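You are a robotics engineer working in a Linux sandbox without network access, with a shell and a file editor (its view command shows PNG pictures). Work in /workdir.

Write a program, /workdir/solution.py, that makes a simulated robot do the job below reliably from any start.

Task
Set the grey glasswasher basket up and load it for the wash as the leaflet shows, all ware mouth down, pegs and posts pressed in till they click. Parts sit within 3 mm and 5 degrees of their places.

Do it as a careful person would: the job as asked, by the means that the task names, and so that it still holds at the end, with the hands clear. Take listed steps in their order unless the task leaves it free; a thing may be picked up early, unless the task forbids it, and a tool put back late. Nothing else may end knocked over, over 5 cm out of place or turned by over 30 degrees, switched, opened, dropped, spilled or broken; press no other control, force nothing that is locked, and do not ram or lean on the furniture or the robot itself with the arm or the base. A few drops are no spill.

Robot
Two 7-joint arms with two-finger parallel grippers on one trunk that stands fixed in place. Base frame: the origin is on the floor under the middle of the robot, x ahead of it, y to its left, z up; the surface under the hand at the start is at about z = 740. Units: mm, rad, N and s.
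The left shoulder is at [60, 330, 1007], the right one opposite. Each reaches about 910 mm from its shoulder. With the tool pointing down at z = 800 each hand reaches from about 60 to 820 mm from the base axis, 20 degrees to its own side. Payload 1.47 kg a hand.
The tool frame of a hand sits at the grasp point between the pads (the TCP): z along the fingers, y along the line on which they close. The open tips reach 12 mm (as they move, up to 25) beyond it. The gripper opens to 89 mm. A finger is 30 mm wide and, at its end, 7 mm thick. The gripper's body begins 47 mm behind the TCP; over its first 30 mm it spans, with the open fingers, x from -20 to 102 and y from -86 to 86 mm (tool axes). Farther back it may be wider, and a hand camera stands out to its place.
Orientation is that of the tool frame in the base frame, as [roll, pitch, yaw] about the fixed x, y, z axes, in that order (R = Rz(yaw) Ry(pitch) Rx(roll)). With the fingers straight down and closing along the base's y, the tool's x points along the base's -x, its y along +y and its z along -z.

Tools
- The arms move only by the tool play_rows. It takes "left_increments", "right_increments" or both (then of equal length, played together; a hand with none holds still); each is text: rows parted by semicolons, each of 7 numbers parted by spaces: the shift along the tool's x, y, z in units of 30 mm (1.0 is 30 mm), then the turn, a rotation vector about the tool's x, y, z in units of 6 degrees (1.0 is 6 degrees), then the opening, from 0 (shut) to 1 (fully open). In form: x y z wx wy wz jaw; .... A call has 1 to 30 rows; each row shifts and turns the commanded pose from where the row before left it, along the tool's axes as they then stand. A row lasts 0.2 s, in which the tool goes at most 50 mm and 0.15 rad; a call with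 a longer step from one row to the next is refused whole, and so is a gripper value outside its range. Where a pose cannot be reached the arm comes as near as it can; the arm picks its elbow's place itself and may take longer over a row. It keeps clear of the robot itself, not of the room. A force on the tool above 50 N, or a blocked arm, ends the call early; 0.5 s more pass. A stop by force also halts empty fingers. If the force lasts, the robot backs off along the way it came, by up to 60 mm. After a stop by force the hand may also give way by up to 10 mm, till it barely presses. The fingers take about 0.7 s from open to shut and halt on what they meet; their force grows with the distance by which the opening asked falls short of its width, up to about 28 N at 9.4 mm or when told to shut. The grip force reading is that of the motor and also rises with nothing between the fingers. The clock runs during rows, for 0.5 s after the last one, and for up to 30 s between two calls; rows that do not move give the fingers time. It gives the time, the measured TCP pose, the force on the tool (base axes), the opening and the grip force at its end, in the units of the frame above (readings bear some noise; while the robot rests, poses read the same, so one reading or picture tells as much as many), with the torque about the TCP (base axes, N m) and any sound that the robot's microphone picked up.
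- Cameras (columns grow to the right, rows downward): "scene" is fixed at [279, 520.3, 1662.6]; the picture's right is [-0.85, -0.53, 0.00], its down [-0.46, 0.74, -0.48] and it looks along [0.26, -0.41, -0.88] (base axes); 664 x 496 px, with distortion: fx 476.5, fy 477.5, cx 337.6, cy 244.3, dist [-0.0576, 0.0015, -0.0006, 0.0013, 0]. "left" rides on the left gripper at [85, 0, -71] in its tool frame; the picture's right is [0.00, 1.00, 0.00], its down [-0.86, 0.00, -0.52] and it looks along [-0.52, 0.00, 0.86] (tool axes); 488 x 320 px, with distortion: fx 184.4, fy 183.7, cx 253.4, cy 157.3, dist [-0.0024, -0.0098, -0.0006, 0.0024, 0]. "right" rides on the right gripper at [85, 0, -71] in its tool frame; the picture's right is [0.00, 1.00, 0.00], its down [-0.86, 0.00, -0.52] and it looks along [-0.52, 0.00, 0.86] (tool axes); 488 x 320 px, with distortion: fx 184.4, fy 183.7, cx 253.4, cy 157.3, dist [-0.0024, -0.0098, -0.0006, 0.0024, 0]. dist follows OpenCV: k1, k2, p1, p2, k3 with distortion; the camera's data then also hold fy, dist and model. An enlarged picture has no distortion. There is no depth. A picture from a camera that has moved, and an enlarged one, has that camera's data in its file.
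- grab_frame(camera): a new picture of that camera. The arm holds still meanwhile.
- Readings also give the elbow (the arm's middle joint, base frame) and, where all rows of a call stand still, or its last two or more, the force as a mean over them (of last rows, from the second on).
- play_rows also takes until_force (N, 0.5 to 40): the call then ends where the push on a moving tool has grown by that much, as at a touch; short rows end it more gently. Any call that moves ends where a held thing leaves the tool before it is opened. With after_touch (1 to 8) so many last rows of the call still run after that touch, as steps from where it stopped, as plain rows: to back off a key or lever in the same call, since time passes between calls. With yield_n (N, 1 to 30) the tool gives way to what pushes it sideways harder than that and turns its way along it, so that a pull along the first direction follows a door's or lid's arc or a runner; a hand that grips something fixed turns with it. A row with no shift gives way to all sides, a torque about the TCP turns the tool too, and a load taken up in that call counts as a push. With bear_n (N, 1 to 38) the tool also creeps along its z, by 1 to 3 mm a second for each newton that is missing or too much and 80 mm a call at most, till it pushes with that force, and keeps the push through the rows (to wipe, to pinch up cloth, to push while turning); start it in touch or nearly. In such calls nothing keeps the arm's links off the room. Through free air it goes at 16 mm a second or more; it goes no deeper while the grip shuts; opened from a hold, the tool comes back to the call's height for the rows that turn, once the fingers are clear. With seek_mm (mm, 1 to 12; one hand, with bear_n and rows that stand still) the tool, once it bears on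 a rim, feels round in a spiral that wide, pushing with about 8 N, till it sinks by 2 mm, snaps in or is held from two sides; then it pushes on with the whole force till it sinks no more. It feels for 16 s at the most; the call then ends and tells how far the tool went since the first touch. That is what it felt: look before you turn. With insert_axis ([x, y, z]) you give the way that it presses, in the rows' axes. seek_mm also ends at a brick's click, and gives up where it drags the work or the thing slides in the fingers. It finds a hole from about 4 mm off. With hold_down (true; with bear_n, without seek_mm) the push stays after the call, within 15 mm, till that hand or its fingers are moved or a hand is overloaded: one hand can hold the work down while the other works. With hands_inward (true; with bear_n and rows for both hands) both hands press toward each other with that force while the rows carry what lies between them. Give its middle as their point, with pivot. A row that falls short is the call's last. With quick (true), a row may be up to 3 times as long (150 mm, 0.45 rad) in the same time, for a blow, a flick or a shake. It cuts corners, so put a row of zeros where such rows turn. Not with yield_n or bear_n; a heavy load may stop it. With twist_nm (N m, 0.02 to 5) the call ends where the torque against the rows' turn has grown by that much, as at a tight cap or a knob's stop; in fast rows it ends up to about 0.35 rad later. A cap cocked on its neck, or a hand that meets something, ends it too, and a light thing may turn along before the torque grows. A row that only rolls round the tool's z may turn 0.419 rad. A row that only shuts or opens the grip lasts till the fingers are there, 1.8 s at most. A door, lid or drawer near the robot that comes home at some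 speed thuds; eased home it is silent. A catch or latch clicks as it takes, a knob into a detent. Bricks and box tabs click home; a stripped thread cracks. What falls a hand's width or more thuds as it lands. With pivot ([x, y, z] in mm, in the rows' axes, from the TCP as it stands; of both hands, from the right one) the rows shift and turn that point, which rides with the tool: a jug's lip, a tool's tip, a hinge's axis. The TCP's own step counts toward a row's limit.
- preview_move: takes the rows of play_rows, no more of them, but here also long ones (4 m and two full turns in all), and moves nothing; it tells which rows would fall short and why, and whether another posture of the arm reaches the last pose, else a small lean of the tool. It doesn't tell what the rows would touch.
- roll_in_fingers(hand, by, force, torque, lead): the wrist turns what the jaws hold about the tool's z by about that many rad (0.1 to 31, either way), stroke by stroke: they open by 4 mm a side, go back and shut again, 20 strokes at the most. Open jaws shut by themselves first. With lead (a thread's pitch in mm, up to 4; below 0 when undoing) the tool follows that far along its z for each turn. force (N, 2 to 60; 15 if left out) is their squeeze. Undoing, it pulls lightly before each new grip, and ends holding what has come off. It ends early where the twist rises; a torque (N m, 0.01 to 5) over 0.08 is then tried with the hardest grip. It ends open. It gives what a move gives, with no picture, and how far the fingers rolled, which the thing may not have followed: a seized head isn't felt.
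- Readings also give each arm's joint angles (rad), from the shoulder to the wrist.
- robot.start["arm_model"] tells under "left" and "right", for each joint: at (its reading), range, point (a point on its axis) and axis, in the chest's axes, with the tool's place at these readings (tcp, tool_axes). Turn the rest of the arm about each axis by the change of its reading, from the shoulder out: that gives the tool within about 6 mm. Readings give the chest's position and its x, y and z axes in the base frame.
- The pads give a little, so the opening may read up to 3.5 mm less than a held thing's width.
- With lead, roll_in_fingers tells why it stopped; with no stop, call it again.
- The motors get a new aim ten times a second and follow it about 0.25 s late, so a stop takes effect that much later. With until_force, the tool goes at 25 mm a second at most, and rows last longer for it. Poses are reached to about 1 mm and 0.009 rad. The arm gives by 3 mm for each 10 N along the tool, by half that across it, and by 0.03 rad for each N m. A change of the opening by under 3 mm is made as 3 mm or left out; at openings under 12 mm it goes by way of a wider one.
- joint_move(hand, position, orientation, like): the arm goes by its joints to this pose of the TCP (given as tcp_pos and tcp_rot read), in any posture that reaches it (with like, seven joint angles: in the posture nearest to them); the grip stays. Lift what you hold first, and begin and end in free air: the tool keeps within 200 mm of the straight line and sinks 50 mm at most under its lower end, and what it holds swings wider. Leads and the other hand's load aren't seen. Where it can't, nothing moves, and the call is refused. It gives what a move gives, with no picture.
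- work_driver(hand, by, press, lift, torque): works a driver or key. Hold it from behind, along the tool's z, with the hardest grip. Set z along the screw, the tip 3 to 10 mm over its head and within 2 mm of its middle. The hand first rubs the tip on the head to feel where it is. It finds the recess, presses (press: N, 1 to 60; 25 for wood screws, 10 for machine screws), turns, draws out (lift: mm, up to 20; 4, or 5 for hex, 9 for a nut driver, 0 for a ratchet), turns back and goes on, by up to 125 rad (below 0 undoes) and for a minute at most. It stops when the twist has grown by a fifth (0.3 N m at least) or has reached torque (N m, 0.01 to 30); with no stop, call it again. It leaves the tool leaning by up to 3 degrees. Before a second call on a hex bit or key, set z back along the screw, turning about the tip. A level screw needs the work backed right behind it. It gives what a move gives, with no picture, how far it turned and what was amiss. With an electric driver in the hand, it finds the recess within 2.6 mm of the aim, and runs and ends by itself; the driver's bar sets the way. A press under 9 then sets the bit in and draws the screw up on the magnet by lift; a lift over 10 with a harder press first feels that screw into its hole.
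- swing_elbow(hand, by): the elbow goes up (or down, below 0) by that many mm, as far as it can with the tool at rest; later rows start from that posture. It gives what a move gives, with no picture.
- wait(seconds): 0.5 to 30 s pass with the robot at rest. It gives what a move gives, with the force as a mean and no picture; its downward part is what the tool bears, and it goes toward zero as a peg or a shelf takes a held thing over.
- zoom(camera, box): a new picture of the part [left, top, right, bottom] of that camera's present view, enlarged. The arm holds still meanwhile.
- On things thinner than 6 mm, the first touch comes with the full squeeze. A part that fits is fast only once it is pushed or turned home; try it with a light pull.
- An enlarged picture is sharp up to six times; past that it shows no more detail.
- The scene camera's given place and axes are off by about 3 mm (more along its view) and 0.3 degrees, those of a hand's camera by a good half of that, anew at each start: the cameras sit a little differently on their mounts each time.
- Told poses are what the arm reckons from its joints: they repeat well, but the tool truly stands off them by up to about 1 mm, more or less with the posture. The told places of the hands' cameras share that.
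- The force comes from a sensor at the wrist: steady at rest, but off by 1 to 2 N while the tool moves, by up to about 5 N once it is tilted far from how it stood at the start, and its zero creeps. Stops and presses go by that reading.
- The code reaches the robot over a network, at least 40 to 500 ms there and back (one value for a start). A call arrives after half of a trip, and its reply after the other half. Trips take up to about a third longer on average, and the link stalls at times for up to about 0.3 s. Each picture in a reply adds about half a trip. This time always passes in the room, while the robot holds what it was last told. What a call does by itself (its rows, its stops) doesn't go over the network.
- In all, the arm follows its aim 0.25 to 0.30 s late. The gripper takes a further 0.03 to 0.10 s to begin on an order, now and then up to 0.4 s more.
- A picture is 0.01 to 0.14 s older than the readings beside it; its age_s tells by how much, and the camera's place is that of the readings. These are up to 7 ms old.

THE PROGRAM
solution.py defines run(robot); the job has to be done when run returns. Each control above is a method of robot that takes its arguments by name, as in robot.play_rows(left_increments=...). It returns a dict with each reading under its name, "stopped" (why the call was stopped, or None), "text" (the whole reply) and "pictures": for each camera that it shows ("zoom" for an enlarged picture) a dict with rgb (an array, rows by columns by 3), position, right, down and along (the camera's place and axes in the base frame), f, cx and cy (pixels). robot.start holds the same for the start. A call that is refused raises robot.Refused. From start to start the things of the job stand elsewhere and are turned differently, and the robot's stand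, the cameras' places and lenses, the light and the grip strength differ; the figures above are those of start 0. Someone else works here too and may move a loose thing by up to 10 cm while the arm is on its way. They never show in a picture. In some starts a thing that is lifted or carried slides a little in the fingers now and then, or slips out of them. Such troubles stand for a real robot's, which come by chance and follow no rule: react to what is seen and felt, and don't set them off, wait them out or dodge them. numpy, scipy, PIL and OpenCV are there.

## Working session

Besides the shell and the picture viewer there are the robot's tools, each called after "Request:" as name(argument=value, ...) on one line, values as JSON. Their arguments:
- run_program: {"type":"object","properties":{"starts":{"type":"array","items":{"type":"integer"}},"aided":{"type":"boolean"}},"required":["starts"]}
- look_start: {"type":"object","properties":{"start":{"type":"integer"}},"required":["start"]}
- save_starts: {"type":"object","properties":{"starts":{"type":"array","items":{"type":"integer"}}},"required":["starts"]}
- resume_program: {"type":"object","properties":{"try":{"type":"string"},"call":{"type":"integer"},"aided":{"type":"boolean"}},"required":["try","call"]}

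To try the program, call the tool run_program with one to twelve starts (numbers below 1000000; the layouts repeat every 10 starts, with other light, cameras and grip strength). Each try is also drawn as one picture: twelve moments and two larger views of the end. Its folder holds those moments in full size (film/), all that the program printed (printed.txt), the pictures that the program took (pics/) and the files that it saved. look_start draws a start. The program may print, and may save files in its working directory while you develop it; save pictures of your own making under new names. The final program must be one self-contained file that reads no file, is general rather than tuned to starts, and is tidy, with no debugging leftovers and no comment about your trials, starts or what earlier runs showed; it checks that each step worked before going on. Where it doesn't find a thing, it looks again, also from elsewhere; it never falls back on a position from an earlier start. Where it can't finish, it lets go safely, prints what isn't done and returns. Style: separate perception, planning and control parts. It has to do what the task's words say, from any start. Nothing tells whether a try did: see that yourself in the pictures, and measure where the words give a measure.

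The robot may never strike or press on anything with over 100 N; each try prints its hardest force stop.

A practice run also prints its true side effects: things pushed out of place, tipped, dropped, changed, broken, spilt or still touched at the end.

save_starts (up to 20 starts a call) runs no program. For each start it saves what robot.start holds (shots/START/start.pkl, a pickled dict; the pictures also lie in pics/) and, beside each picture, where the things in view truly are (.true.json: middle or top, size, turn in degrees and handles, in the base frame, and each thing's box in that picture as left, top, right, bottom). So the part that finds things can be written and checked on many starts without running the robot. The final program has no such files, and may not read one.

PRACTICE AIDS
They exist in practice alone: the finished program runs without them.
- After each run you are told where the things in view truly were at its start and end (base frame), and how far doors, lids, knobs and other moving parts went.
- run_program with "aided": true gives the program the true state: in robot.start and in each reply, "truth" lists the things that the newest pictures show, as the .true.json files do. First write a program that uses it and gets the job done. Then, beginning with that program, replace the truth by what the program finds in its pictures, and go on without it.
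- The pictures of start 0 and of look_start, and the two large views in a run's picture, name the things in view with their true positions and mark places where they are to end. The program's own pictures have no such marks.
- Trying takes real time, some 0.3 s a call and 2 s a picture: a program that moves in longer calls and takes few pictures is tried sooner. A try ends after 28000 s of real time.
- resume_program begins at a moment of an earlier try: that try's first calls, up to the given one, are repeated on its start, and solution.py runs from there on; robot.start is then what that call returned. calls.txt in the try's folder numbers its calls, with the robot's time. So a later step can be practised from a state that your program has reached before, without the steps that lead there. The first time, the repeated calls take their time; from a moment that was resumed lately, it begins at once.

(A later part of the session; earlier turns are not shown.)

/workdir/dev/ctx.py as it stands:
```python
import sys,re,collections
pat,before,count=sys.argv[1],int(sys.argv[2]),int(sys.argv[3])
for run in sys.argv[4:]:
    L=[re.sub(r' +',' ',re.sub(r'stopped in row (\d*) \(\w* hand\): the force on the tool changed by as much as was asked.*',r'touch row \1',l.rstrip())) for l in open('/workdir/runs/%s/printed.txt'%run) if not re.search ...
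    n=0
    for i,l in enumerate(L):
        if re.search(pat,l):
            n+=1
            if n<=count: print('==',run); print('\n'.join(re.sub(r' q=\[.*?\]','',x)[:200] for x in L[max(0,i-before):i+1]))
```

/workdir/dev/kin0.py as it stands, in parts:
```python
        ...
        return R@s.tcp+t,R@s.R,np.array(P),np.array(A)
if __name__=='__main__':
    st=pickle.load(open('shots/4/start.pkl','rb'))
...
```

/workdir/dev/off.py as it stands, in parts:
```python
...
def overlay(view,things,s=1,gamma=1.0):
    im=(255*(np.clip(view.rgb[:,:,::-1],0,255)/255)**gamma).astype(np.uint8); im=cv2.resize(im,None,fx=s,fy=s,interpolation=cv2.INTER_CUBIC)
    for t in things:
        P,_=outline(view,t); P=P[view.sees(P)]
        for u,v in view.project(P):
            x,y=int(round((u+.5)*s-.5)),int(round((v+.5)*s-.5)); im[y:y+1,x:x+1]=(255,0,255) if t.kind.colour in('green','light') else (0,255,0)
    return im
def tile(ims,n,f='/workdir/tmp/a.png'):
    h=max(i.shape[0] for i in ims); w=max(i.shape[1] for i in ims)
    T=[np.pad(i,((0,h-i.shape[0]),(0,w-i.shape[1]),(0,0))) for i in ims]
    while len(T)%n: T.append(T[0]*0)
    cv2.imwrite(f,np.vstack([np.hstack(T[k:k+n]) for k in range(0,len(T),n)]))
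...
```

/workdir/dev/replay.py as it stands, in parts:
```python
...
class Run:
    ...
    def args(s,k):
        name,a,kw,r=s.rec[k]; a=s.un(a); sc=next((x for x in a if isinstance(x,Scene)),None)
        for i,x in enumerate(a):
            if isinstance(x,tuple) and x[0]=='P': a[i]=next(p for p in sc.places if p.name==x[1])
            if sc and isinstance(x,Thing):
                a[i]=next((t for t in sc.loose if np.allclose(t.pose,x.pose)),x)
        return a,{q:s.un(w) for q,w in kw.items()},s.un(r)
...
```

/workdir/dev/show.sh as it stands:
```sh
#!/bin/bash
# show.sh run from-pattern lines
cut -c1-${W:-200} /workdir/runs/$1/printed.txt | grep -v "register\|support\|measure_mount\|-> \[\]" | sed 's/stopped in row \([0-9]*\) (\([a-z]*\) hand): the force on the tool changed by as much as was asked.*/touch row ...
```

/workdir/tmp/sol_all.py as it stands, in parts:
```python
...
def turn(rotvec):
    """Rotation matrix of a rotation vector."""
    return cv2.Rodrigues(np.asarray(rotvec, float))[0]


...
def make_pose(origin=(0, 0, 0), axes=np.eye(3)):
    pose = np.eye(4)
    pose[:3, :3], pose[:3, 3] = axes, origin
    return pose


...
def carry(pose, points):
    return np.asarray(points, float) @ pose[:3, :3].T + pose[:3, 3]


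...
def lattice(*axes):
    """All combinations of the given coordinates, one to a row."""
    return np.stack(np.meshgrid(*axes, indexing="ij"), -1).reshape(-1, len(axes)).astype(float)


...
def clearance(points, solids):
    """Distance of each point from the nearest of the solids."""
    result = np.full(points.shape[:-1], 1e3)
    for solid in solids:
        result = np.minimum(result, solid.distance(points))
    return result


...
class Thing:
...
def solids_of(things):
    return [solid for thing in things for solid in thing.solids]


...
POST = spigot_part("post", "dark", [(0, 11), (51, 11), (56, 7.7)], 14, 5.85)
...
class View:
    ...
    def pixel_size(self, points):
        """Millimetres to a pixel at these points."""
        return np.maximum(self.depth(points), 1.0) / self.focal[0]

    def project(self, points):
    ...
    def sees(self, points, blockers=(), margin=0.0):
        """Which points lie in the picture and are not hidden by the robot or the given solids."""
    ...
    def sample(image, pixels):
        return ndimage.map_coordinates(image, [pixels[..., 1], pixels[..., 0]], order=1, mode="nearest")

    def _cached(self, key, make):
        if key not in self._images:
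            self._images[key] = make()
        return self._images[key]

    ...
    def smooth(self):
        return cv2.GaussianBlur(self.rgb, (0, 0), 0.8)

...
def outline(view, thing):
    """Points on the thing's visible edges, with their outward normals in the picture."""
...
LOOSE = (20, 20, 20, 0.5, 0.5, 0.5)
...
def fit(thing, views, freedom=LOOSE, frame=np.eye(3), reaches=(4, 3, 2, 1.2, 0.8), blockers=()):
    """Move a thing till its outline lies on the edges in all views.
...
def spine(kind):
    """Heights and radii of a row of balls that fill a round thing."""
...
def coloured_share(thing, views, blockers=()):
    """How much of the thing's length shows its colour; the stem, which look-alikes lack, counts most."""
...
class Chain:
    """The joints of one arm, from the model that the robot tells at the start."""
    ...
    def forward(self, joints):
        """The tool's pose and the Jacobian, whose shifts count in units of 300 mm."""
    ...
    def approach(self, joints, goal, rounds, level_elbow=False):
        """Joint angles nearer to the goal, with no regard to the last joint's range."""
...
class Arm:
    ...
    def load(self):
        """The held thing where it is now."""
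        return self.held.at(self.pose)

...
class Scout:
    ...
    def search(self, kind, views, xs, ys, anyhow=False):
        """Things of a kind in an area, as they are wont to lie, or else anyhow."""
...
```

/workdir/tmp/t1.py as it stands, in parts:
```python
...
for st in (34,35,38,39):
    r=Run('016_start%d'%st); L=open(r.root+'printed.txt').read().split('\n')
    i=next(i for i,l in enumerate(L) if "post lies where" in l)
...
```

View /workdir/runs/016_start38/film.png

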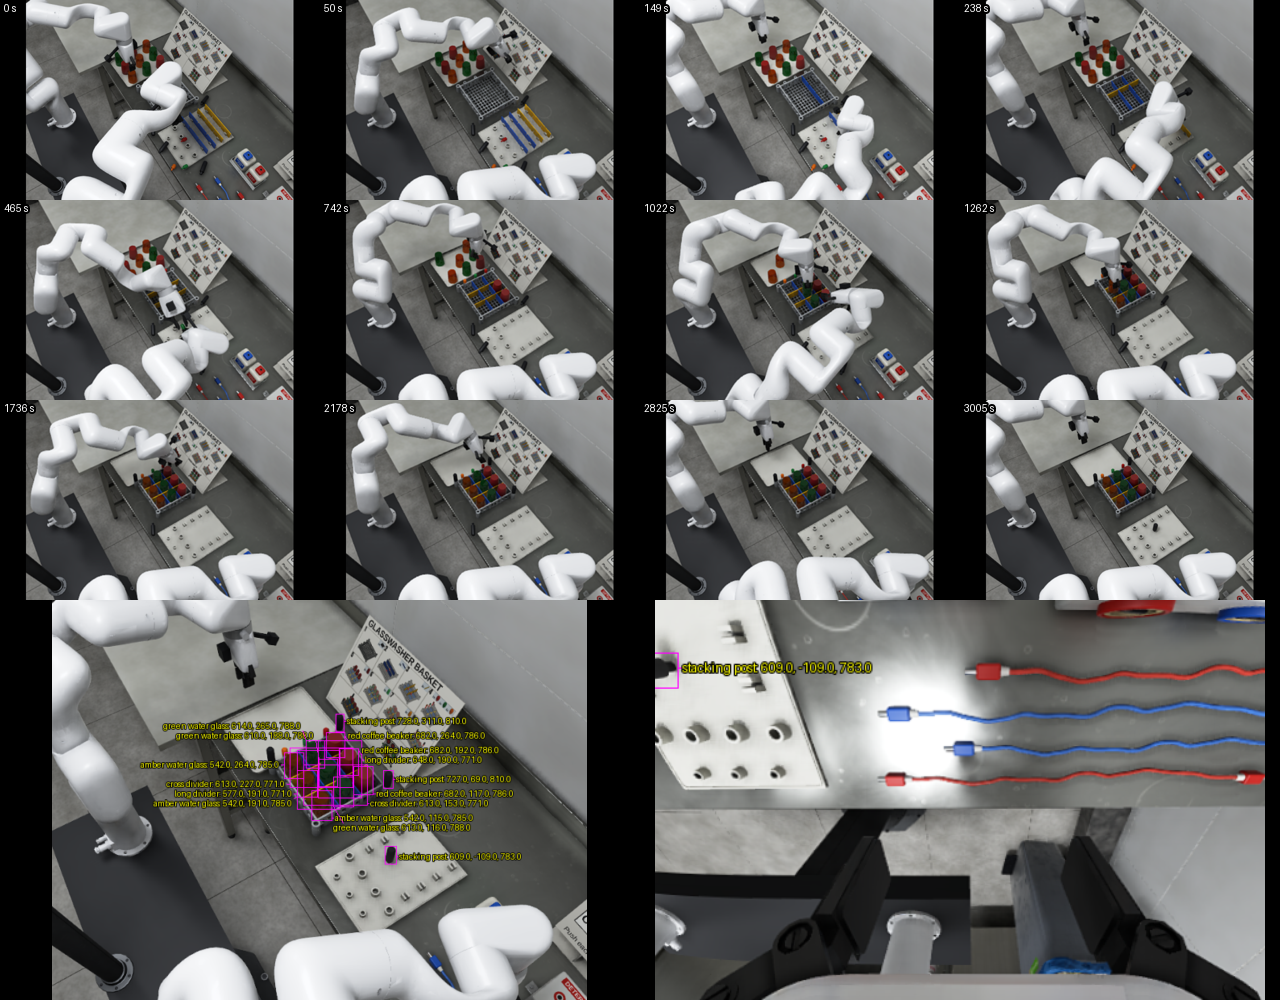

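```bash
cd /workdir && python dev/ctx.py "^right cross.*did not go" 9 2 016_start37 | cut -c1-150; python dev/ctx.py "has slipped" 6 1 016_start34 | cut -c1-210;  python dev/ctx.py "^left cross.*lies where" 5 1 016_start35| cut -c1-150;  python dev/ctx.py "sits 8.1" 11 1 016_start39 | cut -c1-150
```

```text
== 016_start37
[ 313 #195] ~ play_rows touch row 11
[ 313 #195] feel right [ -0. -0. -57.49] 5 -> 15.50 of 57.5 f5 F=[-0.2 -0.3 0.7] (6s)
[ 315 #196] . F [-0.5 0. 5.1] z 834.4 xy [605.7 -36.8] lead [-1.5 -1. -4.6]
[ 317 #197] . F [0. 0.3 4.9] z 825.9 xy [602.6 -38.2] lead [-1.2 -0.7 -4.9]
[ 318 #198] . F [-0.1 -0.2 15.3] z 825.7 xy [602.6 -38. ] lead [ -3.8 -1.9 -13.2]
[ 319 #199] . F [-2.6 -1.4 19.5] z 825.7 xy [602.5 -37.9] lead [ -4.2 -2.3 -14.9]
[ 321 #200] . F [-1.1 -0.6 1.3] z 826.0 xy [606.7 -37.3] lead [0.1 0.9 0.2]
[ 321 #200] press right -> 12.90 (20s)
[ 323 #201] feel right [ 0. 0. 29.91] 4 -> 30.00 of 29.9 f25 F=[-0.4 -0.3 -0.4] (5s)
right cross divider: the right cross divider did not go in
== 016_start37
[ 339 #215] ~ play_rows touch row 12
[ 339 #215] feel right [ -0. -0. -56.88] 5 -> 16.80 of 56.9 f5 F=[-0.7 -1. 1. ] (8s)
[ 341 #216] . F [-0.3 -0.3 4.8] z 831.7 xy [608.4 -36.6] lead [-1.2 -0.3 -4.8]
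[ 342 #217] . F [0.4 0.2 7.4] z 825.4 xy [606.5 -37.1] lead [-1.8 -0.7 -6.9]
[ 344 #218] . F [-1.1 -0.8 18.1] z 825.2 xy [606.5 -36.9] lead [ -3.9 -1.4 -13.8]
[ 345 #219] . F [-1.9 -0.9 18. ] z 825.2 xy [606.5 -36.8] lead [ -4.1 -1.3 -13.8]
[ 346 #220] . F [-0.8 -0.9 0.8] z 825.4 xy [609. -36.6] lead [0.8 1. 0.3]
[ 346 #220] press right -> 10.30 (18s)
[ 348 #221] feel right [ 0. 0. 29.22] 4 -> 29.10 of 29.2 f25 F=[-0.3 -0.5 -0.5] (5s)
right cross divider: the right cross divider did not go in
== 016_start34
[ 1269 #456] ~ play_rows stops so far: 3, the hardest at 61 N
[ 1273 #457] ~ play_rows stops so far: 3, the hardest at 61 N
[ 1273 #457] feel left [ 6.46 1.37 -29.26] 4 -> 30.05 of 30.0 f4 F=[ 0. 0.2 -0.2] (4s)
[ 1274 #458] ~ play_rows stops so far: 3, the hardest at 61 N
[ 1274 #458] take left -> None w=48.1 F=[-0.2 0.2 0.2] (12s)
[ 1277 #459] ~ play_rows stops so far: 3, the hardest at 61 N | stopped in row 6 (left hand): the held thing left the tool; the commanded pose is now the measured one
right red beaker: the red beaker has slipped from the fingers
== 016_start35
[ 180 #104] fit r67 [v43 v44] -> <cross divider [ 785.2 -183.9 794.9] ax[-0.03 -0. 1. ] yaw85.5 s0.82>
[ 180 #104] plan_pick r68 left cross divider -> [inf None]
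[ 180 #104] plan_pick r69 left cross divider -> [inf None]
[ 180 #104] plan_pick r70 left cross divider -> [inf None]
[ 180 #104] plan_pick r71 left cross divider -> [inf None]
left cross divider: the cross divider lies where it can't be taken
== 016_start39
[ 1219 #493] take left -> None w=48.9 F=[ 0.3 -0.1 -0.2] (15s)
[ 1221 #494] feel left [ 0. 0. 24.] 4 -> 24.00 of 24.0 f20 F=[ 0.4 0. -1.5] (5s)
[ 1221 #494] plan_place r219 middle red beaker -> [0.01 <T [623.2 1.3 823.4] z[ 0. -0. -1.] x[ 0.98 -0.18 0. ]>]
[ 1221 #494] > seat left middle red beaker <T [623.2 1.3 823.4] z[ 0. -0. -1.] x[ 0.98 -0.18 0. ]>
[ 1231 #498] find_in_hand r222 [v118] -> <red beaker [622.7 2.4 810.8] ax[-0.09 0.01 1. ] yaw-30.3 s0.79>
[ 1235 #503] find_in_hand r225 [v120 v121] -> <red beaker [623.1 0.8 802.9] ax[0.06 0. 1. ] yaw-30.3 s0.78>
[ 1239 #508] find_in_hand r228 [v122] -> <red beaker [624.4 0.8 802.7] ax[-0.05 0. 1. ] yaw-30.4 s0.75>
[ 1242 #512] find_in_hand r231 [v124] -> <red beaker [623.8 2.1 800.2] ax[-0.07 -0.01 1. ] yaw-30.5 s0.77>
[ 1253 #516] feel left [ -0. -0. -56.48] 5 -> 52.90 of 56.5 f5 F=[-1. 0.6 2.9] (11s)
[ 1256 #520] fit r234 [v126 v127] -> <red beaker [630.4 1.8 752.3] ax[-0. -0.02 1. ] yaw-30.7 s0.53>
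[ 1256 #520] measure middle red beaker [left right] -> None ERR [7.1 0.68 4.11] 8.1mm 1.3deg s0.53 clicks 3 (2s)
middle red beaker: it sits 8.1 mm and 1 degrees off
```

```bash
cd /workdir && cat > tmp/t5.py <<'E'
import sys,re; sys.path.insert(0,'/workdir/dev')
from off import *
def skeleton(ch,q):
    pose,pts,ax=np.eye(4),[],[]
    for point,axis,angle in zip(ch.points,ch.axes,q-ch.zero):
        pts.append(carry(pose,point)); ax.append(pose[:3,:3]@axis); spin=turn(axis*angle); pose=pose@make_pose(point-spin@point,spin)
    return np.array(pts),pose@ch.tool,np.array(ax)
def balls(sk):
    P,T,A=sk; L=lambda a,b,n:np.linspace(a,b,n)
    c=lambda p:carry(T,p); bend=P[4]+270*A[4]
    return dict(up=L(P[0],P[3],8),fore=np.vstack([L(P[3],bend,4),L(bend,P[4],9)]),link6=L(P[4],c([0,0,-247]),3),wrist=L(c([0,0,-247]),c([0,0,-150]),4),body=L(c([0,0,-150]),c([0,0,-60]),4),fing=L(c([0,0,-60]),c([0,0,10]),4),cam=c([[90,0,-85]]))
D=[];y=[]
for st in (31,32):
    log,start=pickle.load(open('/workdir/runs/018_start%d/log.pkl'%st,'rb'))
    ch={k:Chain(start,k) for k in('left','right')}
    for e in log:
        if e[0]!='preview': continue
        _,side,aim,poses,b,text=e; o='left' if side=='right' else 'right'
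        m=re.search(r'\(row (\d+): ([^;]*);',text)
        if m and 'other arm' not in m[2]: continue
        k=int(m[1])-1 if m else len(poses)
        q=np.array(b[side+'_joint angles']); B=balls(skeleton(ch[o],np.array(b[o+'_joint angles']))); d=[]
        for i,p in enumerate(poses[:k+1]):
            q,_=ch[side].approach(q,p,3); A=balls(skeleton(ch[side],q)); d.append([[np.linalg.norm(A[i][:,None]-B[j],axis=2).min() for j in A] for i in A])
        D.append(np.min(d,0)); y.append(bool(m))
D=np.array(D); y=np.array(y); D[:,4:,4:]=999
for r in ([60,60,60,60,60,45,20],[60,60,60,50,50,45,20],[60,55,55,45,45,30,20],[60,60,60,45,45,30,20]):
    r=np.array(r); g=(D-r[:,None]-r).min((1,2)); print(r,'bad',np.percentile(g[y],[0,10,50,90,97,100]).round(0),'ok',np.percentile(g[~y],[0,1,3,10,30]).round(0))
t0=time.time(); [ch[side].forward(q) for _ in range(100)]; print(time.time()-t0)
E
python tmp/t5.py
```

```text
[60 60 60 60 60 45 20] bad [-117. -104.  -69.  -40.  -28.  -14.] ok [-117. -110. -108.  -86.  -44.]
[60 60 60 50 50 45 20] bad [-111.  -96.  -62.  -30.  -21.   -4.] ok [-111. -100.  -98.  -80.  -35.]
[60 55 55 45 45 30 20] bad [-101.  -86.  -53.  -22.  -12.    6.] ok [-101.  -90.  -88.  -66.  -27.]
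[60 60 60 45 45 30 20] bad [-111.  -92.  -59.  -26.  -15.    2.] ok [-111.  -97.  -93.  -72.  -33.]
0.011771202087402344
```

```bash
cd /workdir && cat > dev/posts.py <<'E'
import sys; sys.path.insert(0,'/workdir/dev')
from replay import *
def items():
    for st in range(30,40):
        r=Run('016_start%d'%st); seen=[]
        for k,(name,a,kw,res) in enumerate(r.rec):
            if name=='fit' and a[0][1]=='post' and len(a)>4 and len(a[1])<=2 and tuple(a[4])==(7,5,3,2,1.2,0.8):
                if sum(np.linalg.norm(p-res[2][:3,3])<12 for p in seen)<2: yield st,r,k
                seen.append(res[2][:3,3])
def crop(v,t,size=110):
    im=overlay(v,[t],1,0.7); c=v.project(t.middle); h=48/float(v.pixel_size(t.middle))
    M=np.array([[size/2/h,0,size/2-c[0]*size/2/h],[0,size/2/h,size/2-c[1]*size/2/h]]); im=cv2.warpAffine(cv2.GaussianBlur(overlay(v,[],1,0.7),(0,0),.6),M,(size,size))
    P,_=outline(v,t)
    for u,w in (v.project(P[::2])-c)*size/2/h+size/2:
        if 0<=u<size-1 and 0<=w<size-1: im[int(w+.5),int(u+.5)]=(0,255,0)
    return im
if __name__=='__main__':
    ims=[]; idx=[]
    for n,(st,r,k) in enumerate(items()):
        a,kw,res=r.args(k); im=crop(a[1][0],res); cv2.putText(im,'%d %.2f'%(n,res.score),(1,11),0,.42,(0,255,255),1); ims.append(im); idx.append((st,k))
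    print(len(ims)); pickle.dump(idx,open('/workdir/tmp/postidx.pkl','wb')); tile(ims,13)
E
python dev/posts.py
```

```text
141
```

View /workdir/tmp/a.png

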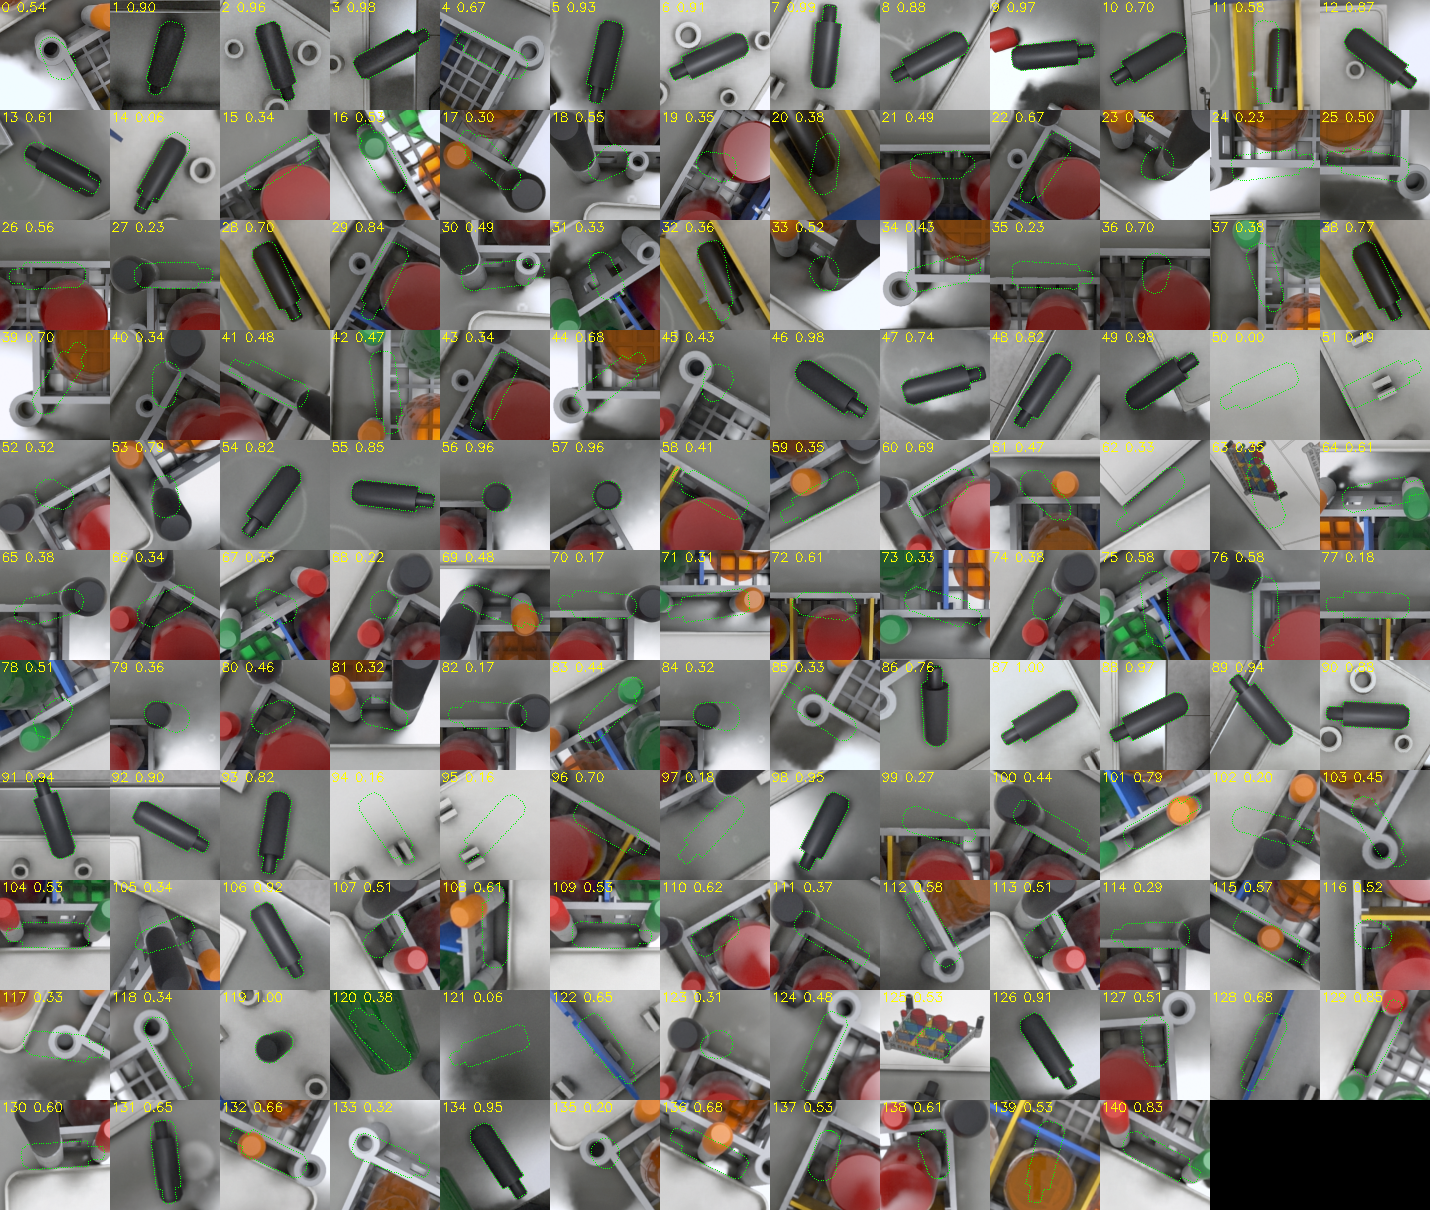

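```bash
cd /workdir && cat > tmp/t6.py <<'E'
import sys; sys.path.insert(0,'/workdir/dev')
from posts import *
idx=pickle.load(open('/workdir/tmp/postidx.pkl','rb'))
real={1,2,3,5,6,7,8,9,10,12,13,14,28,38,46,47,48,49,54,55,86,87,88,89,90,91,92,93,98,106,119,126,131,134}; skip={11,20,32,56,57,53,79,84,33}
runs={}; out={}
for n,(st,k) in enumerate(idx):
    if n in skip: continue
    r=runs.setdefault(st,None) or Run('016_start%d'%st); runs[st]=r
    a,kw,res=r.args(k); row=[]
    for v in a[1]:
        pts=carry(res.pose,lattice([-6,0,6],[-6,0,6],np.arange(6,50,4))); pts=pts[v.sees(pts)]
        if len(pts)<20: continue
        g=v.sample(v.smooth.mean(2),v.project(pts)); row.append((np.percentile(g,[10,50,85]).round(0),np.percentile(v.smooth.mean(2),[50]).round(0)))
    if row: out.setdefault(st,[]).append((n in real,n,res.score,row))
for st,l in out.items():
    s=runs[st].start['pictures']
    print(st,'startmed',[int(np.median(s[k]['rgb'])) for k in('left','right','scene')],'REAL',[tuple(int(x[0][1]) for x in row) for re,n,sc,row in l if re],'FALSE',sorted([tuple(int(x[0][1]) for x in row) for re,n,sc,row in l if not re],key=max)[:7])
E
python tmp/t6.py
```

```text
31 startmed [110, 76, 155] REAL [(19, 14), (27, 26), (31, 27)] FALSE [(114, 37)]
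32 startmed [113, 101, 151] REAL [(27, 25), (39, 39), (35, 31), (40, 30)] FALSE [(59, 140)]
33 startmed [123, 105, 97] REAL [(31, 31)] FALSE []
34 startmed [93, 91, 96] REAL [(28, 24), (28, 35), (28, 16), (27, 27), (18, 16), (21, 17)] FALSE [(28, 27), (29, 21), (22, 31), (35, 25), (25, 35), (37, 14), (40, 24)]
35 startmed [107, 87, 124] REAL [(27, 27), (34, 29), (31, 23), (23, 27), (30, 29), (36, 24)] FALSE [(26, 29), (31, 33), (35, 29), (44, 28), (51, 47), (50, 52), (54, 38)]
37 startmed [103, 124, 111] REAL [(36, 32), (43, 33), (41, 34), (44, 37), (42, 29)] FALSE [(86, 77)]
38 startmed [117, 102, 109] REAL [(32, 32), (53, 26), (30, 25), (33, 32), (40, 30)] FALSE [(39, 24), (40, 36), (41, 25), (37, 41), (44, 21), (48, 48), (52, 26)]
39 startmed [117, 75, 130] REAL [(23, 14), (28, 20), (33, 48), (21, 23)] FALSE [(34, 29), (43, 32), (43, 49), (50, 52), (54, 56), (40, 56), (58, 46)]
```

```bash
cd /workdir && cat > tmp/t6.py <<'E'
import sys; sys.path.insert(0,'/workdir/dev')
from posts import *
idx=pickle.load(open('/workdir/tmp/postidx.pkl','rb'))
real={1,2,3,5,6,7,8,9,10,12,13,14,28,38,46,47,48,49,54,55,86,87,88,89,90,91,92,93,98,106,119,126,131,134,11,20,32}
runs={}; out=[]
def inset(self, colour, points):
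    sizes = self.pixel_size(points)
    def make():
        size=float(np.median(sizes)); mask = self.mask(colour, size).astype(np.uint8)
        holes,n=ndimage.label(1-mask); depth=cv2.distanceTransform(1-mask,cv2.DIST_L2,5)*size
        small=ndimage.maximum(depth,holes,np.arange(n+1))<3.0
        mask=mask|small[holes].astype(np.uint8)
        mask = cv2.morphologyEx(mask, cv2.MORPH_CLOSE, np.ones((3, 3), np.uint8))
        return (cv2.distanceTransform(mask, cv2.DIST_L2, 5) - cv2.distanceTransform(1 - mask, cv2.DIST_L2, 5) - (mask - np.float32(0.5)))
    return self.sample(self._cached(("inset", colour), make), self.project(points)) * sizes
def refine(thing,views,blockers):
    kind=thing.kind; length=kind.height-kind.stem[0]
    flip=make_pose(Z*length,turn(X*np.pi))
    tr=[thing]+[fit(Thing(kind,thing.pose@end@make_pose(Z*s)),views,LOOSE,reaches=(4,3,2,1.2,.8),blockers=blockers) for end,s in((np.eye(4),-3.5),(np.eye(4),0),(np.eye(4),3.5),(flip,0))]
    return max(tr,key=lambda t:t.score)
for n,(st,k) in enumerate(idx):
    r=runs.setdefault(st,None) or Run('016_start%d'%st); runs[st]=r
    a,kw,res=r.args(k); views=a[1]; bl=a[5]
    sc=next(r.un(x[1][2]) for x in r.rec[k::-1] if x[0]=='plan_pick')
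    t=refine(res,views,bl); core=t.pose[:3,3]+spine(POST)[0][:,None]*t.axis
    known=solids_of([sc.basket]+sc.placed)
    pen=(clearance(core,known)-spine(POST)[1]).min(); low=(core[:,2]-spine(POST)[1]).min()-sc.table
    vis=[v.sees(outline(v,t)[0],bl).mean() for v in views]
    pts=carry(t.pose,lattice([-6,0,6],[-6,0,6],np.arange(6,50,3))); g=[v.sample(v.light,v.project(pts[v.sees(pts,bl)])) for v in views]
    spread=max([np.ptp(np.percentile(x,[15,95])) for x in g if len(x)>20] or [9])
    out.append((n in real,n,res.score,t.score,coloured_share(t,views,bl),pen,low,min(vis),max(vis),spread))
pickle.dump(out,open('tmp/postout.pkl','wb'))
print('n old new share pen low vis spread')
for o in sorted(out,key=lambda o:(-o[0],-o[3])):
    if o[0] and (o[3]<.9 or o[4]<.95 or o[9]>.9) or not o[0] and o[3]>.55: print('R' if o[0] else 'F',o[1],np.array(o[2:],float))
E
time python tmp/t6.py | awk '{$1=$1};1'
```

```text
n old new share pen low vis spread
R 88 [ 0.97 1. 1. 187.02 -1.1 0.86 0.93 1.29]
R 3 [ 0.98 0.99 1. 148.94 2.13 0.9 0.97 1.07]
R 46 [ 0.98 0.98 0.82 139.65 -0.53 1. 1. 0.65]
R 89 [ 0.94 0.95 0.86 55.51 1.39 0.93 0.94 0.9 ]
R 106 [ 0.92 0.93 0.82 43.01 -0.23 1. 1. 0.96]
R 92 [ 0.9 0.9 0.73 42.83 -0.37 1. 1. 0.92]
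R 90 [ 0.88 0.89 1. 199.04 7.52 0.79 0.89 0.71]
R 8 [ 0.88 0.88 1. 146.84 0.09 0.85 0.87 1.1 ]
R 12 [ 0.87 0.88 1. 197.26 7.04 0.93 1. 0.89]
R 93 [ 0.82 0.86 1. 45.84 0.61 0.91 0.96 0.55]
R 48 [ 0.82 0.85 1. 97.71 -0.96 0.93 0.95 0.81]
R 55 [ 0.85 0.85 1. 214.92 -3.24 0.86 0.95 0.72]
R 131 [ 0.65 0.85 1. 20.4 1.01 1. 1. 1.09]
R 86 [ 0.76 0.81 1. 24.45 -1.74 0.92 0.94 0.33]
R 38 [ 0.77 0.8 1. 70.29 6.66 1. 1. 0.98]
R 10 [ 0.7 0.75 1. 34.98 0.2 0.87 0.92 0.48]
R 28 [ 0.7 0.74 1. 71.73 -1.06 0.76 0.87 1.04]
R 47 [ 0.74 0.74 1. 27.09 -9.71 0.86 0.86 1.1 ]
R 11 [ 0.58 0.59 0.64 70.5 32.68 1. 1. 1.45]
R 14 [ 0.06 0.56 0. 127.89 5.28 0.45 0.53 9. ]
R 32 [ 0.36 0.41 0.95 69.57 17.54 1. 1. 1.3 ]
R 20 [ 0.38 0.39 0. 128.5 -49.46 0.08 0.15 9. ]
F 56 [ 0.96 1. 1. -21.56 35.26 0.79 1. 0.46]
F 57 [ 0.96 1. 1. -21.08 34.86 0.7 1. 0.47]
F 115 [ 0.57 0.88 1. -17.75 2.93 0.31 0.33 2.03]
F 101 [ 0.79 0.86 1. -10.31 3.81 0.28 0.42 1.88]
F 29 [ 0.84 0.85 1. -11.89 5.23 0.18 0.3 0.75]
F 129 [ 0.85 0.85 1. -8.41 2.77 0.38 0.43 1.76]
F 60 [ 0.69 0.84 1. -14.24 -6.55 0.08 0.16 0.62]
F 140 [ 0.83 0.83 1. -13.51 4.49 0.4 0.43 1.15]
F 132 [ 0.66 0.82 1. -18.88 1.84 0.24 0.43 1.4 ]
F 53 [ 0.79 0.79 1. -21.12 -6.23 0.41 0.45 0.33]
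F 96 [ 0.7 0.79 0.78 -14.76 -8.51 0.46 0.58 1.41]
F 36 [ 0.7 0.77 1. -11.96 -33.21 0.12 0.29 1.44]
F 139 [ 0.53 0.76 0.5 -21.06 0.6 0.14 0.28 9. ]
F 4 [ 0.67 0.75 0.88 -8.91 17.79 0.74 0.81 2.05]
F 116 [ 0.52 0.72 0.5 -12.82 -18.69 0.14 0.26 1.21]
F 39 [ 0.7 0.72 0. -15.99 -7.17 0.23 0.27 1.71]
F 127 [ 0.51 0.71 0.25 -14.82 -30.11 0.13 0.38 0.74]
F 64 [ 0.61 0.7 1. -11.95 -17.67 0.27 0.4 0.33]
F 80 [ 0.46 0.7 0.76 -8.18 -57.05 0.32 0.5 1.96]
F 130 [ 0.6 0.7 0.75 -19.36 7.77 0.46 0.58 1.4 ]
F 44 [ 0.68 0.7 0.67 -12.71 -15.77 0.2 0.32 1.72]
F 136 [ 0.68 0.69 1. -17.61 3.75 0.63 0.65 1.82]
F 108 [ 0.61 0.69 1. -12.08 5.5 0.43 0.43 1.74]
F 72 [ 0.61 0.69 0.95 -8.14 33.55 0.64 0.68 1.79]
F 43 [ 0.34 0.68 1. -11.88 -3.88 0.11 0.29 0.8 ]
F 22 [ 0.67 0.68 0.92 -12.71 20.51 0.31 0.73 1.78]
F 128 [ 0.68 0.68 0. 216.23 -20.07 0.1 0.1 9. ]
F 112 [ 0.58 0.67 1. -10.17 -2.17 0.3 0.45 0.36]
F 138 [ 0.61 0.67 0.8 -16.15 2.79 0.34 0.52 1.27]
F 137 [ 0.53 0.67 0.82 -14.65 6.25 0.15 0.31 1.15]
F 69 [ 0.48 0.66 1. -15.49 -12.13 0.25 0.49 1.15]
F 122 [ 0.65 0.65 0.6 349.05 -6.23 0.36 0.76 1.1 ]
F 66 [ 0.34 0.64 1. -10.5 -15.19 0.08 0.54 0.61]
F 109 [ 0.53 0.64 1. -10.29 -4.49 0.49 0.73 1.73]
F 15 [ 0.34 0.64 1. -5.75 -17.47 0.32 0.44 0.48]
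F 26 [ 0.56 0.63 0.69 -12.32 7.41 0.29 0.39 1.73]
F 76 [ 0.58 0.62 0.86 -9.16 -21.88 0.23 0.56 0.71]
F 58 [ 0.41 0.62 1. -6.95 -17.27 0.31 0.61 0.33]
F 110 [ 0.62 0.62 1. -13.42 -7.37 0.2 0.53 1.63]
F 42 [ 0.47 0.6 0. -10.57 -26.09 0.28 0.28 0.44]
F 18 [ 0.55 0.59 1. -12.17 4.49 0.44 0.71 1.04]
F 75 [ 0.58 0.59 0.5 -11.97 13.84 0.52 0.55 1.91]
F 104 [ 0.53 0.58 1. -12.74 6.63 0.85 0.87 1.33]
F 124 [ 0.48 0.57 0.86 -7.47 -9.88 0.41 0.43 1.72]
F 125 [ 0.53 0.56 0.73 103.31 3.45 1. 1. 0.49]
real	0m17.438s
user	0m17.492s
sys	0m0.148s
```

```bash
cd /workdir && grep "feel .*left.*q=\|change_posture *left\|> seat\|> hand_over\|did not get" runs/016_start37/printed.txt | sed 's/  */ /g; s/feel left.* q=/L /; s/<T.*//' | cut -c1-90 | awk '{k=$0; sub(/^\[[^]]*\]/,"",k); if(k!=p) print; p=k}' | tail -62 | head -36; python dev/ctx.py "^near left post: the right hand" 4 1 016_start37
```

```text
[ 1011 #549] L [ 0.09 0.58 0.01 1.59 -0.01 0.96 0.1 ] (5s)
[ 1011 #549] > seat left middle green glass 
[ 1035 #569] L [ 0.44 0.73 0.14 1.42 -0.1 1. 0.34] (15s)
[ 1063 #584] L [-0.23 0.05 0.17 2.45 -0.01 0.64 -0.03] (5s)
[ 1066 #586] L [-0.23 -0.01 0.17 2.44 0. 0.71 -0.04] (4s)
[ 1066 #586] > seat left left green glass 
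[ 1084 #594] L [ 0.13 0.64 0.38 1.61 -0.27 0.94 -0.02] (16s)
[ 1112 #611] L [-0.2 0.63 0.2 1.62 -0.13 0.91 0.03] (4s)
[ 1115 #613] L [-0.2 0.59 0.2 1.61 -0.12 0.96 0.02] (6s)
[ 1115 #613] > seat left right amber glass 
[ 1137 #628] L [ 0.39 0.73 0.41 1.49 -0.3 0.99 0.43] (15s)
[ 1165 #645] L [ 0. 0.34 0.12 2.07 -0.06 0.74 0.07] (3s)
[ 1169 #647] L [-0. 0.3 0.12 2.05 -0.05 0.8 0.06] (3s)
[ 1169 #647] > seat left middle amber glass 
[ 1187 #657] L [ 0.39 0.56 0.25 1.73 -0.17 0.89 0.71] (11s)
[ 1215 #674] L [ 0.37 0.12 -0.04 2.39 0. 0.63 0.16] (3s)
[ 1218 #676] L [ 0.37 0.06 -0.04 2.37 -0. 0.7 0.16] (3s)
[ 1218 #676] > seat left left amber glass 
[ 1237 #686] L [ 0.43 0.42 0.07 1.93 -0.04 0.8 -0.26] (14s)
[ 1323 #722] > hand_over right 
[ 1343 #731] L [ 0.48 0.27 0.15 2.07 1.58 0.56 -1.18] (6s)
[ 1351 #737] > seat left far left post 
[ 1366 #747] L [ 0.56 0.76 -0.35 1.42 0.31 0.81 -0.13] (9s)
[ 1488 #780] L [ 0.94 0.74 0.04 1.53 -0.02 0.98 0.61] (3s)
[ 1491 #782] L [ 0.94 0.7 0.04 1.52 -0.02 1.03 0.61] (3s)
[ 1491 #782] > hand_over left 
[ 1518 #797] > seat right far right post 
[ 1577 #831] > hand_over right 
[ 1597 #840] L [ 0.29 0.41 0.09 1.99 1.64 1.24 -0.43] (5s)
[ 1609 #847] > seat left near left post 
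near left post: the right hand did not get there
[ 1627 #852] > seat left near left post 
near left post: the right hand did not get there
[ 1647 #857] > seat left near left post 
near left post: the right hand did not get there
[ 1664 #861] > seat left near left post 
== 016_start37
[ 1609 #847] change_posture right -> None (3s)
[ 1609 #847] plan_place r432 near left post -> [0.03 <T [511.2 121.6 835.2] z[-0.62 -0.02 -0.79] x[ 0.79 0.02 -0.62]>]
[ 1609 #847] > seat left near left post <T [511.2 121.6 835.2] z[-0.62 -0.02 -0.79] x[ 0.79 0.02 -0.62]>
[ 1618 #850] ~ play_rows right hand out of reach, approached as far as the arm can: row 18 (row 18: the arm would meet the other arm; short by 10.0 mm and 0.035 rad)
near left post: the right hand did not get there
```

```bash
cd /workdir && python dev/ctx.py "^left cross divider: .*no longer" 2 1 016_start30 | cut -c1-170; dev/show.sh 016_start30 "^left cross divider: .*no longer" 9 | cut -c1-260; dev/show.sh 016_start39 "^near long divider: the left" 3 | cut -c1-200;  grep -n "basket" runs/016_start39/printed.txt | grep "fit " | sed 's/  */ /g' | cut -c1-140 | awk 'NR%2==0' | head -8;  grep "basket" runs/016_start32/printed.txt | grep "fit \|not where" | sed 's/  */ /g' | cut -c1-140 | head -12
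```

```text
== 016_start30
[ 182 #105] > pick <cross divider [ 719. -171.5 789.3] ax[0.03 0. 1. ] yaw90.7 s0.92> [v43 v44] <G p[0. 0. 4.6] z[ 0. -0. -1.] w3.0/19.0 c0.02> right
[ 190 #108] fit r70 [v43 v44 v45] -> <cross divider [ 719. -171.6 789.3] ax[0.04 0. 1. ] yaw90.7 s0.59>
left cross divider: the cross divider is no longer where it was
left cross divider: the cross divider is no longer where it was
[ 190 #108] > look_round <cross divider [ 719. -171.5 789.3] ax[0.03 0. 1. ] yaw90.7 s0.92>
[ 200 #115] find_dividers r72 cross divider [v46 v47 v48] [-306.56 -36.56] -> [<cross divider [ 717.3 -172.3 794.7] ax[0. 0. 1.] yaw90.7 s0.94> <cross divider [ 667.5 -173. 794.5] ax[0. 0. 1.] 
[ 200 #115] > inspect <cross divider [ 667.5 -173. 794.5] ax[0. 0. 1.] yaw90.7 s0.83>
[ 205 #119] fit r73 [v49 v50] -> <cross divider [ 667.5 -172.2 791.8] ax[0.02 0.04 1. ] yaw90.7 s0.87> 
[ 205 #119] plan_pick r74 left cross divider -> [0.20 <G p[0. 0. 4.6] z[ 0. -0. -1.] w3.0/19.0 c0.02>] 
[ 205 #119] plan_pick r75 left cross divider -> [3.15 <G p[66.3 0. 2.5] z[-0.41 -0. -0.91] w3.0/19.0 c2.02>] 
[ 205 #119] > pick <cross divider [ 667.5 -172.2 791.8] ax[0.02 0.04 1. ] yaw90.7 s0.87> [v49 v50] <G p[0. 0. 4.6] z[ 0. -0. -1.] w3.0/19.0 c0.02> right
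[ 213 #122] fit r76 [v49 v50 v51] -> <cross divider [ 667.5 -172. 791.5] ax[0.01 0.04 1. ] yaw90.8 s0.92> 
near long divider: the left hand did not get there
[ 525 #181] plan_place r53 near long divider -> [0.14 <T [518.2 1.4 798.7] z[-0. -0.01 -1. ] x[-0.01 1. -0.01]>] 
[ 525 #181] > seat right near long divider <T [518.2 1.4 798.7] z[-0. -0.01 -1. ] x[-0.01 1. -0.01]>
6:[ 10 #5] fit r2 [v2] -> <basket [553.8 0.9 789.9] ax[ 0. -0. 1.] yaw0.1 s0.89> 
9:[ 16 #9] fit r4 [v3 v4] -> <basket [553.3 0.9 790.2] ax[ 0. -0. 1.] yaw0.1 s0.88> 
655:[ 1794 #798] fit r369 [v231 v232] -> <basket [557.1 2.7 791.2] ax[ 0. -0. 1.] yaw-1.0 s0.20> 
658:[ 1796 #800] fit r371 [v233] -> <basket [564.9 39. 789.6] ax[ 0. -0. 1.] yaw6.5 s0.86> 
661:[ 1802 #804] fit r373 [v234 v235] -> <basket [565.3 38.7 789.6] ax[ 0. -0. 1.] yaw6.4 s0.92> 
936:[ 2309 #1120] fit r548 [v341 v342] -> <basket [568.5 38.4 788.1] ax[ 0. -0. 1.] yaw5.5 s0.22> 
939:[ 2312 #1122] fit r550 [v343] -> <basket [559.3 138.9 790.3] ax[0. 0. 1.] yaw4.1 s0.79> 
942:[ 2319 #1126] fit r552 [v344 v345] -> <basket [560.4 138.8 789.7] ax[ 0. -0. 1.] yaw4.1 s0.89> 
[ 11 #5] fit r1 [v2] -> <basket [556.1 -48.9 790.6] ax[-0. -0. 1.] yaw-0.1 s0.88> 
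[ 11 #5] fit r2 [v2] -> <basket [556.1 -48.9 790.6] ax[-0. -0. 1.] yaw-0.1 s0.88> 
[ 22 #10] fit r3 [v3 v4] -> <basket [557.9 -49.3 792.9] ax[-0. 0. 1.] yaw0.0 s0.82> 
[ 22 #10] fit r4 [v3 v4] -> <basket [558.3 -49.2 793. ] ax[-0. 0. 1.] yaw-0.0 s0.79> 
near long divider: the basket is not where it was
[ 534 #174] fit r61 [v47 v48] -> <basket [555.7 -49.9 789.9] ax[-0. 0. 1.] yaw0.1 s0.93> 
[ 534 #174] fit r62 [v47 v48] -> <basket [555.7 -50. 789.9] ax[-0. 0. 1.] yaw0.1 s0.93> 
near left post: the basket is not where it was
[ 3173 #1194] fit r521 [v290 v291] -> <basket [553.9 -51.3 790.4] ax[-0. 0. 1.] yaw0.5 s0.90> 
[ 3173 #1194] fit r522 [v290 v291] -> <basket [553.8 -51.3 790.4] ax[-0. 0. 1.] yaw0.5 s0.90> 
```

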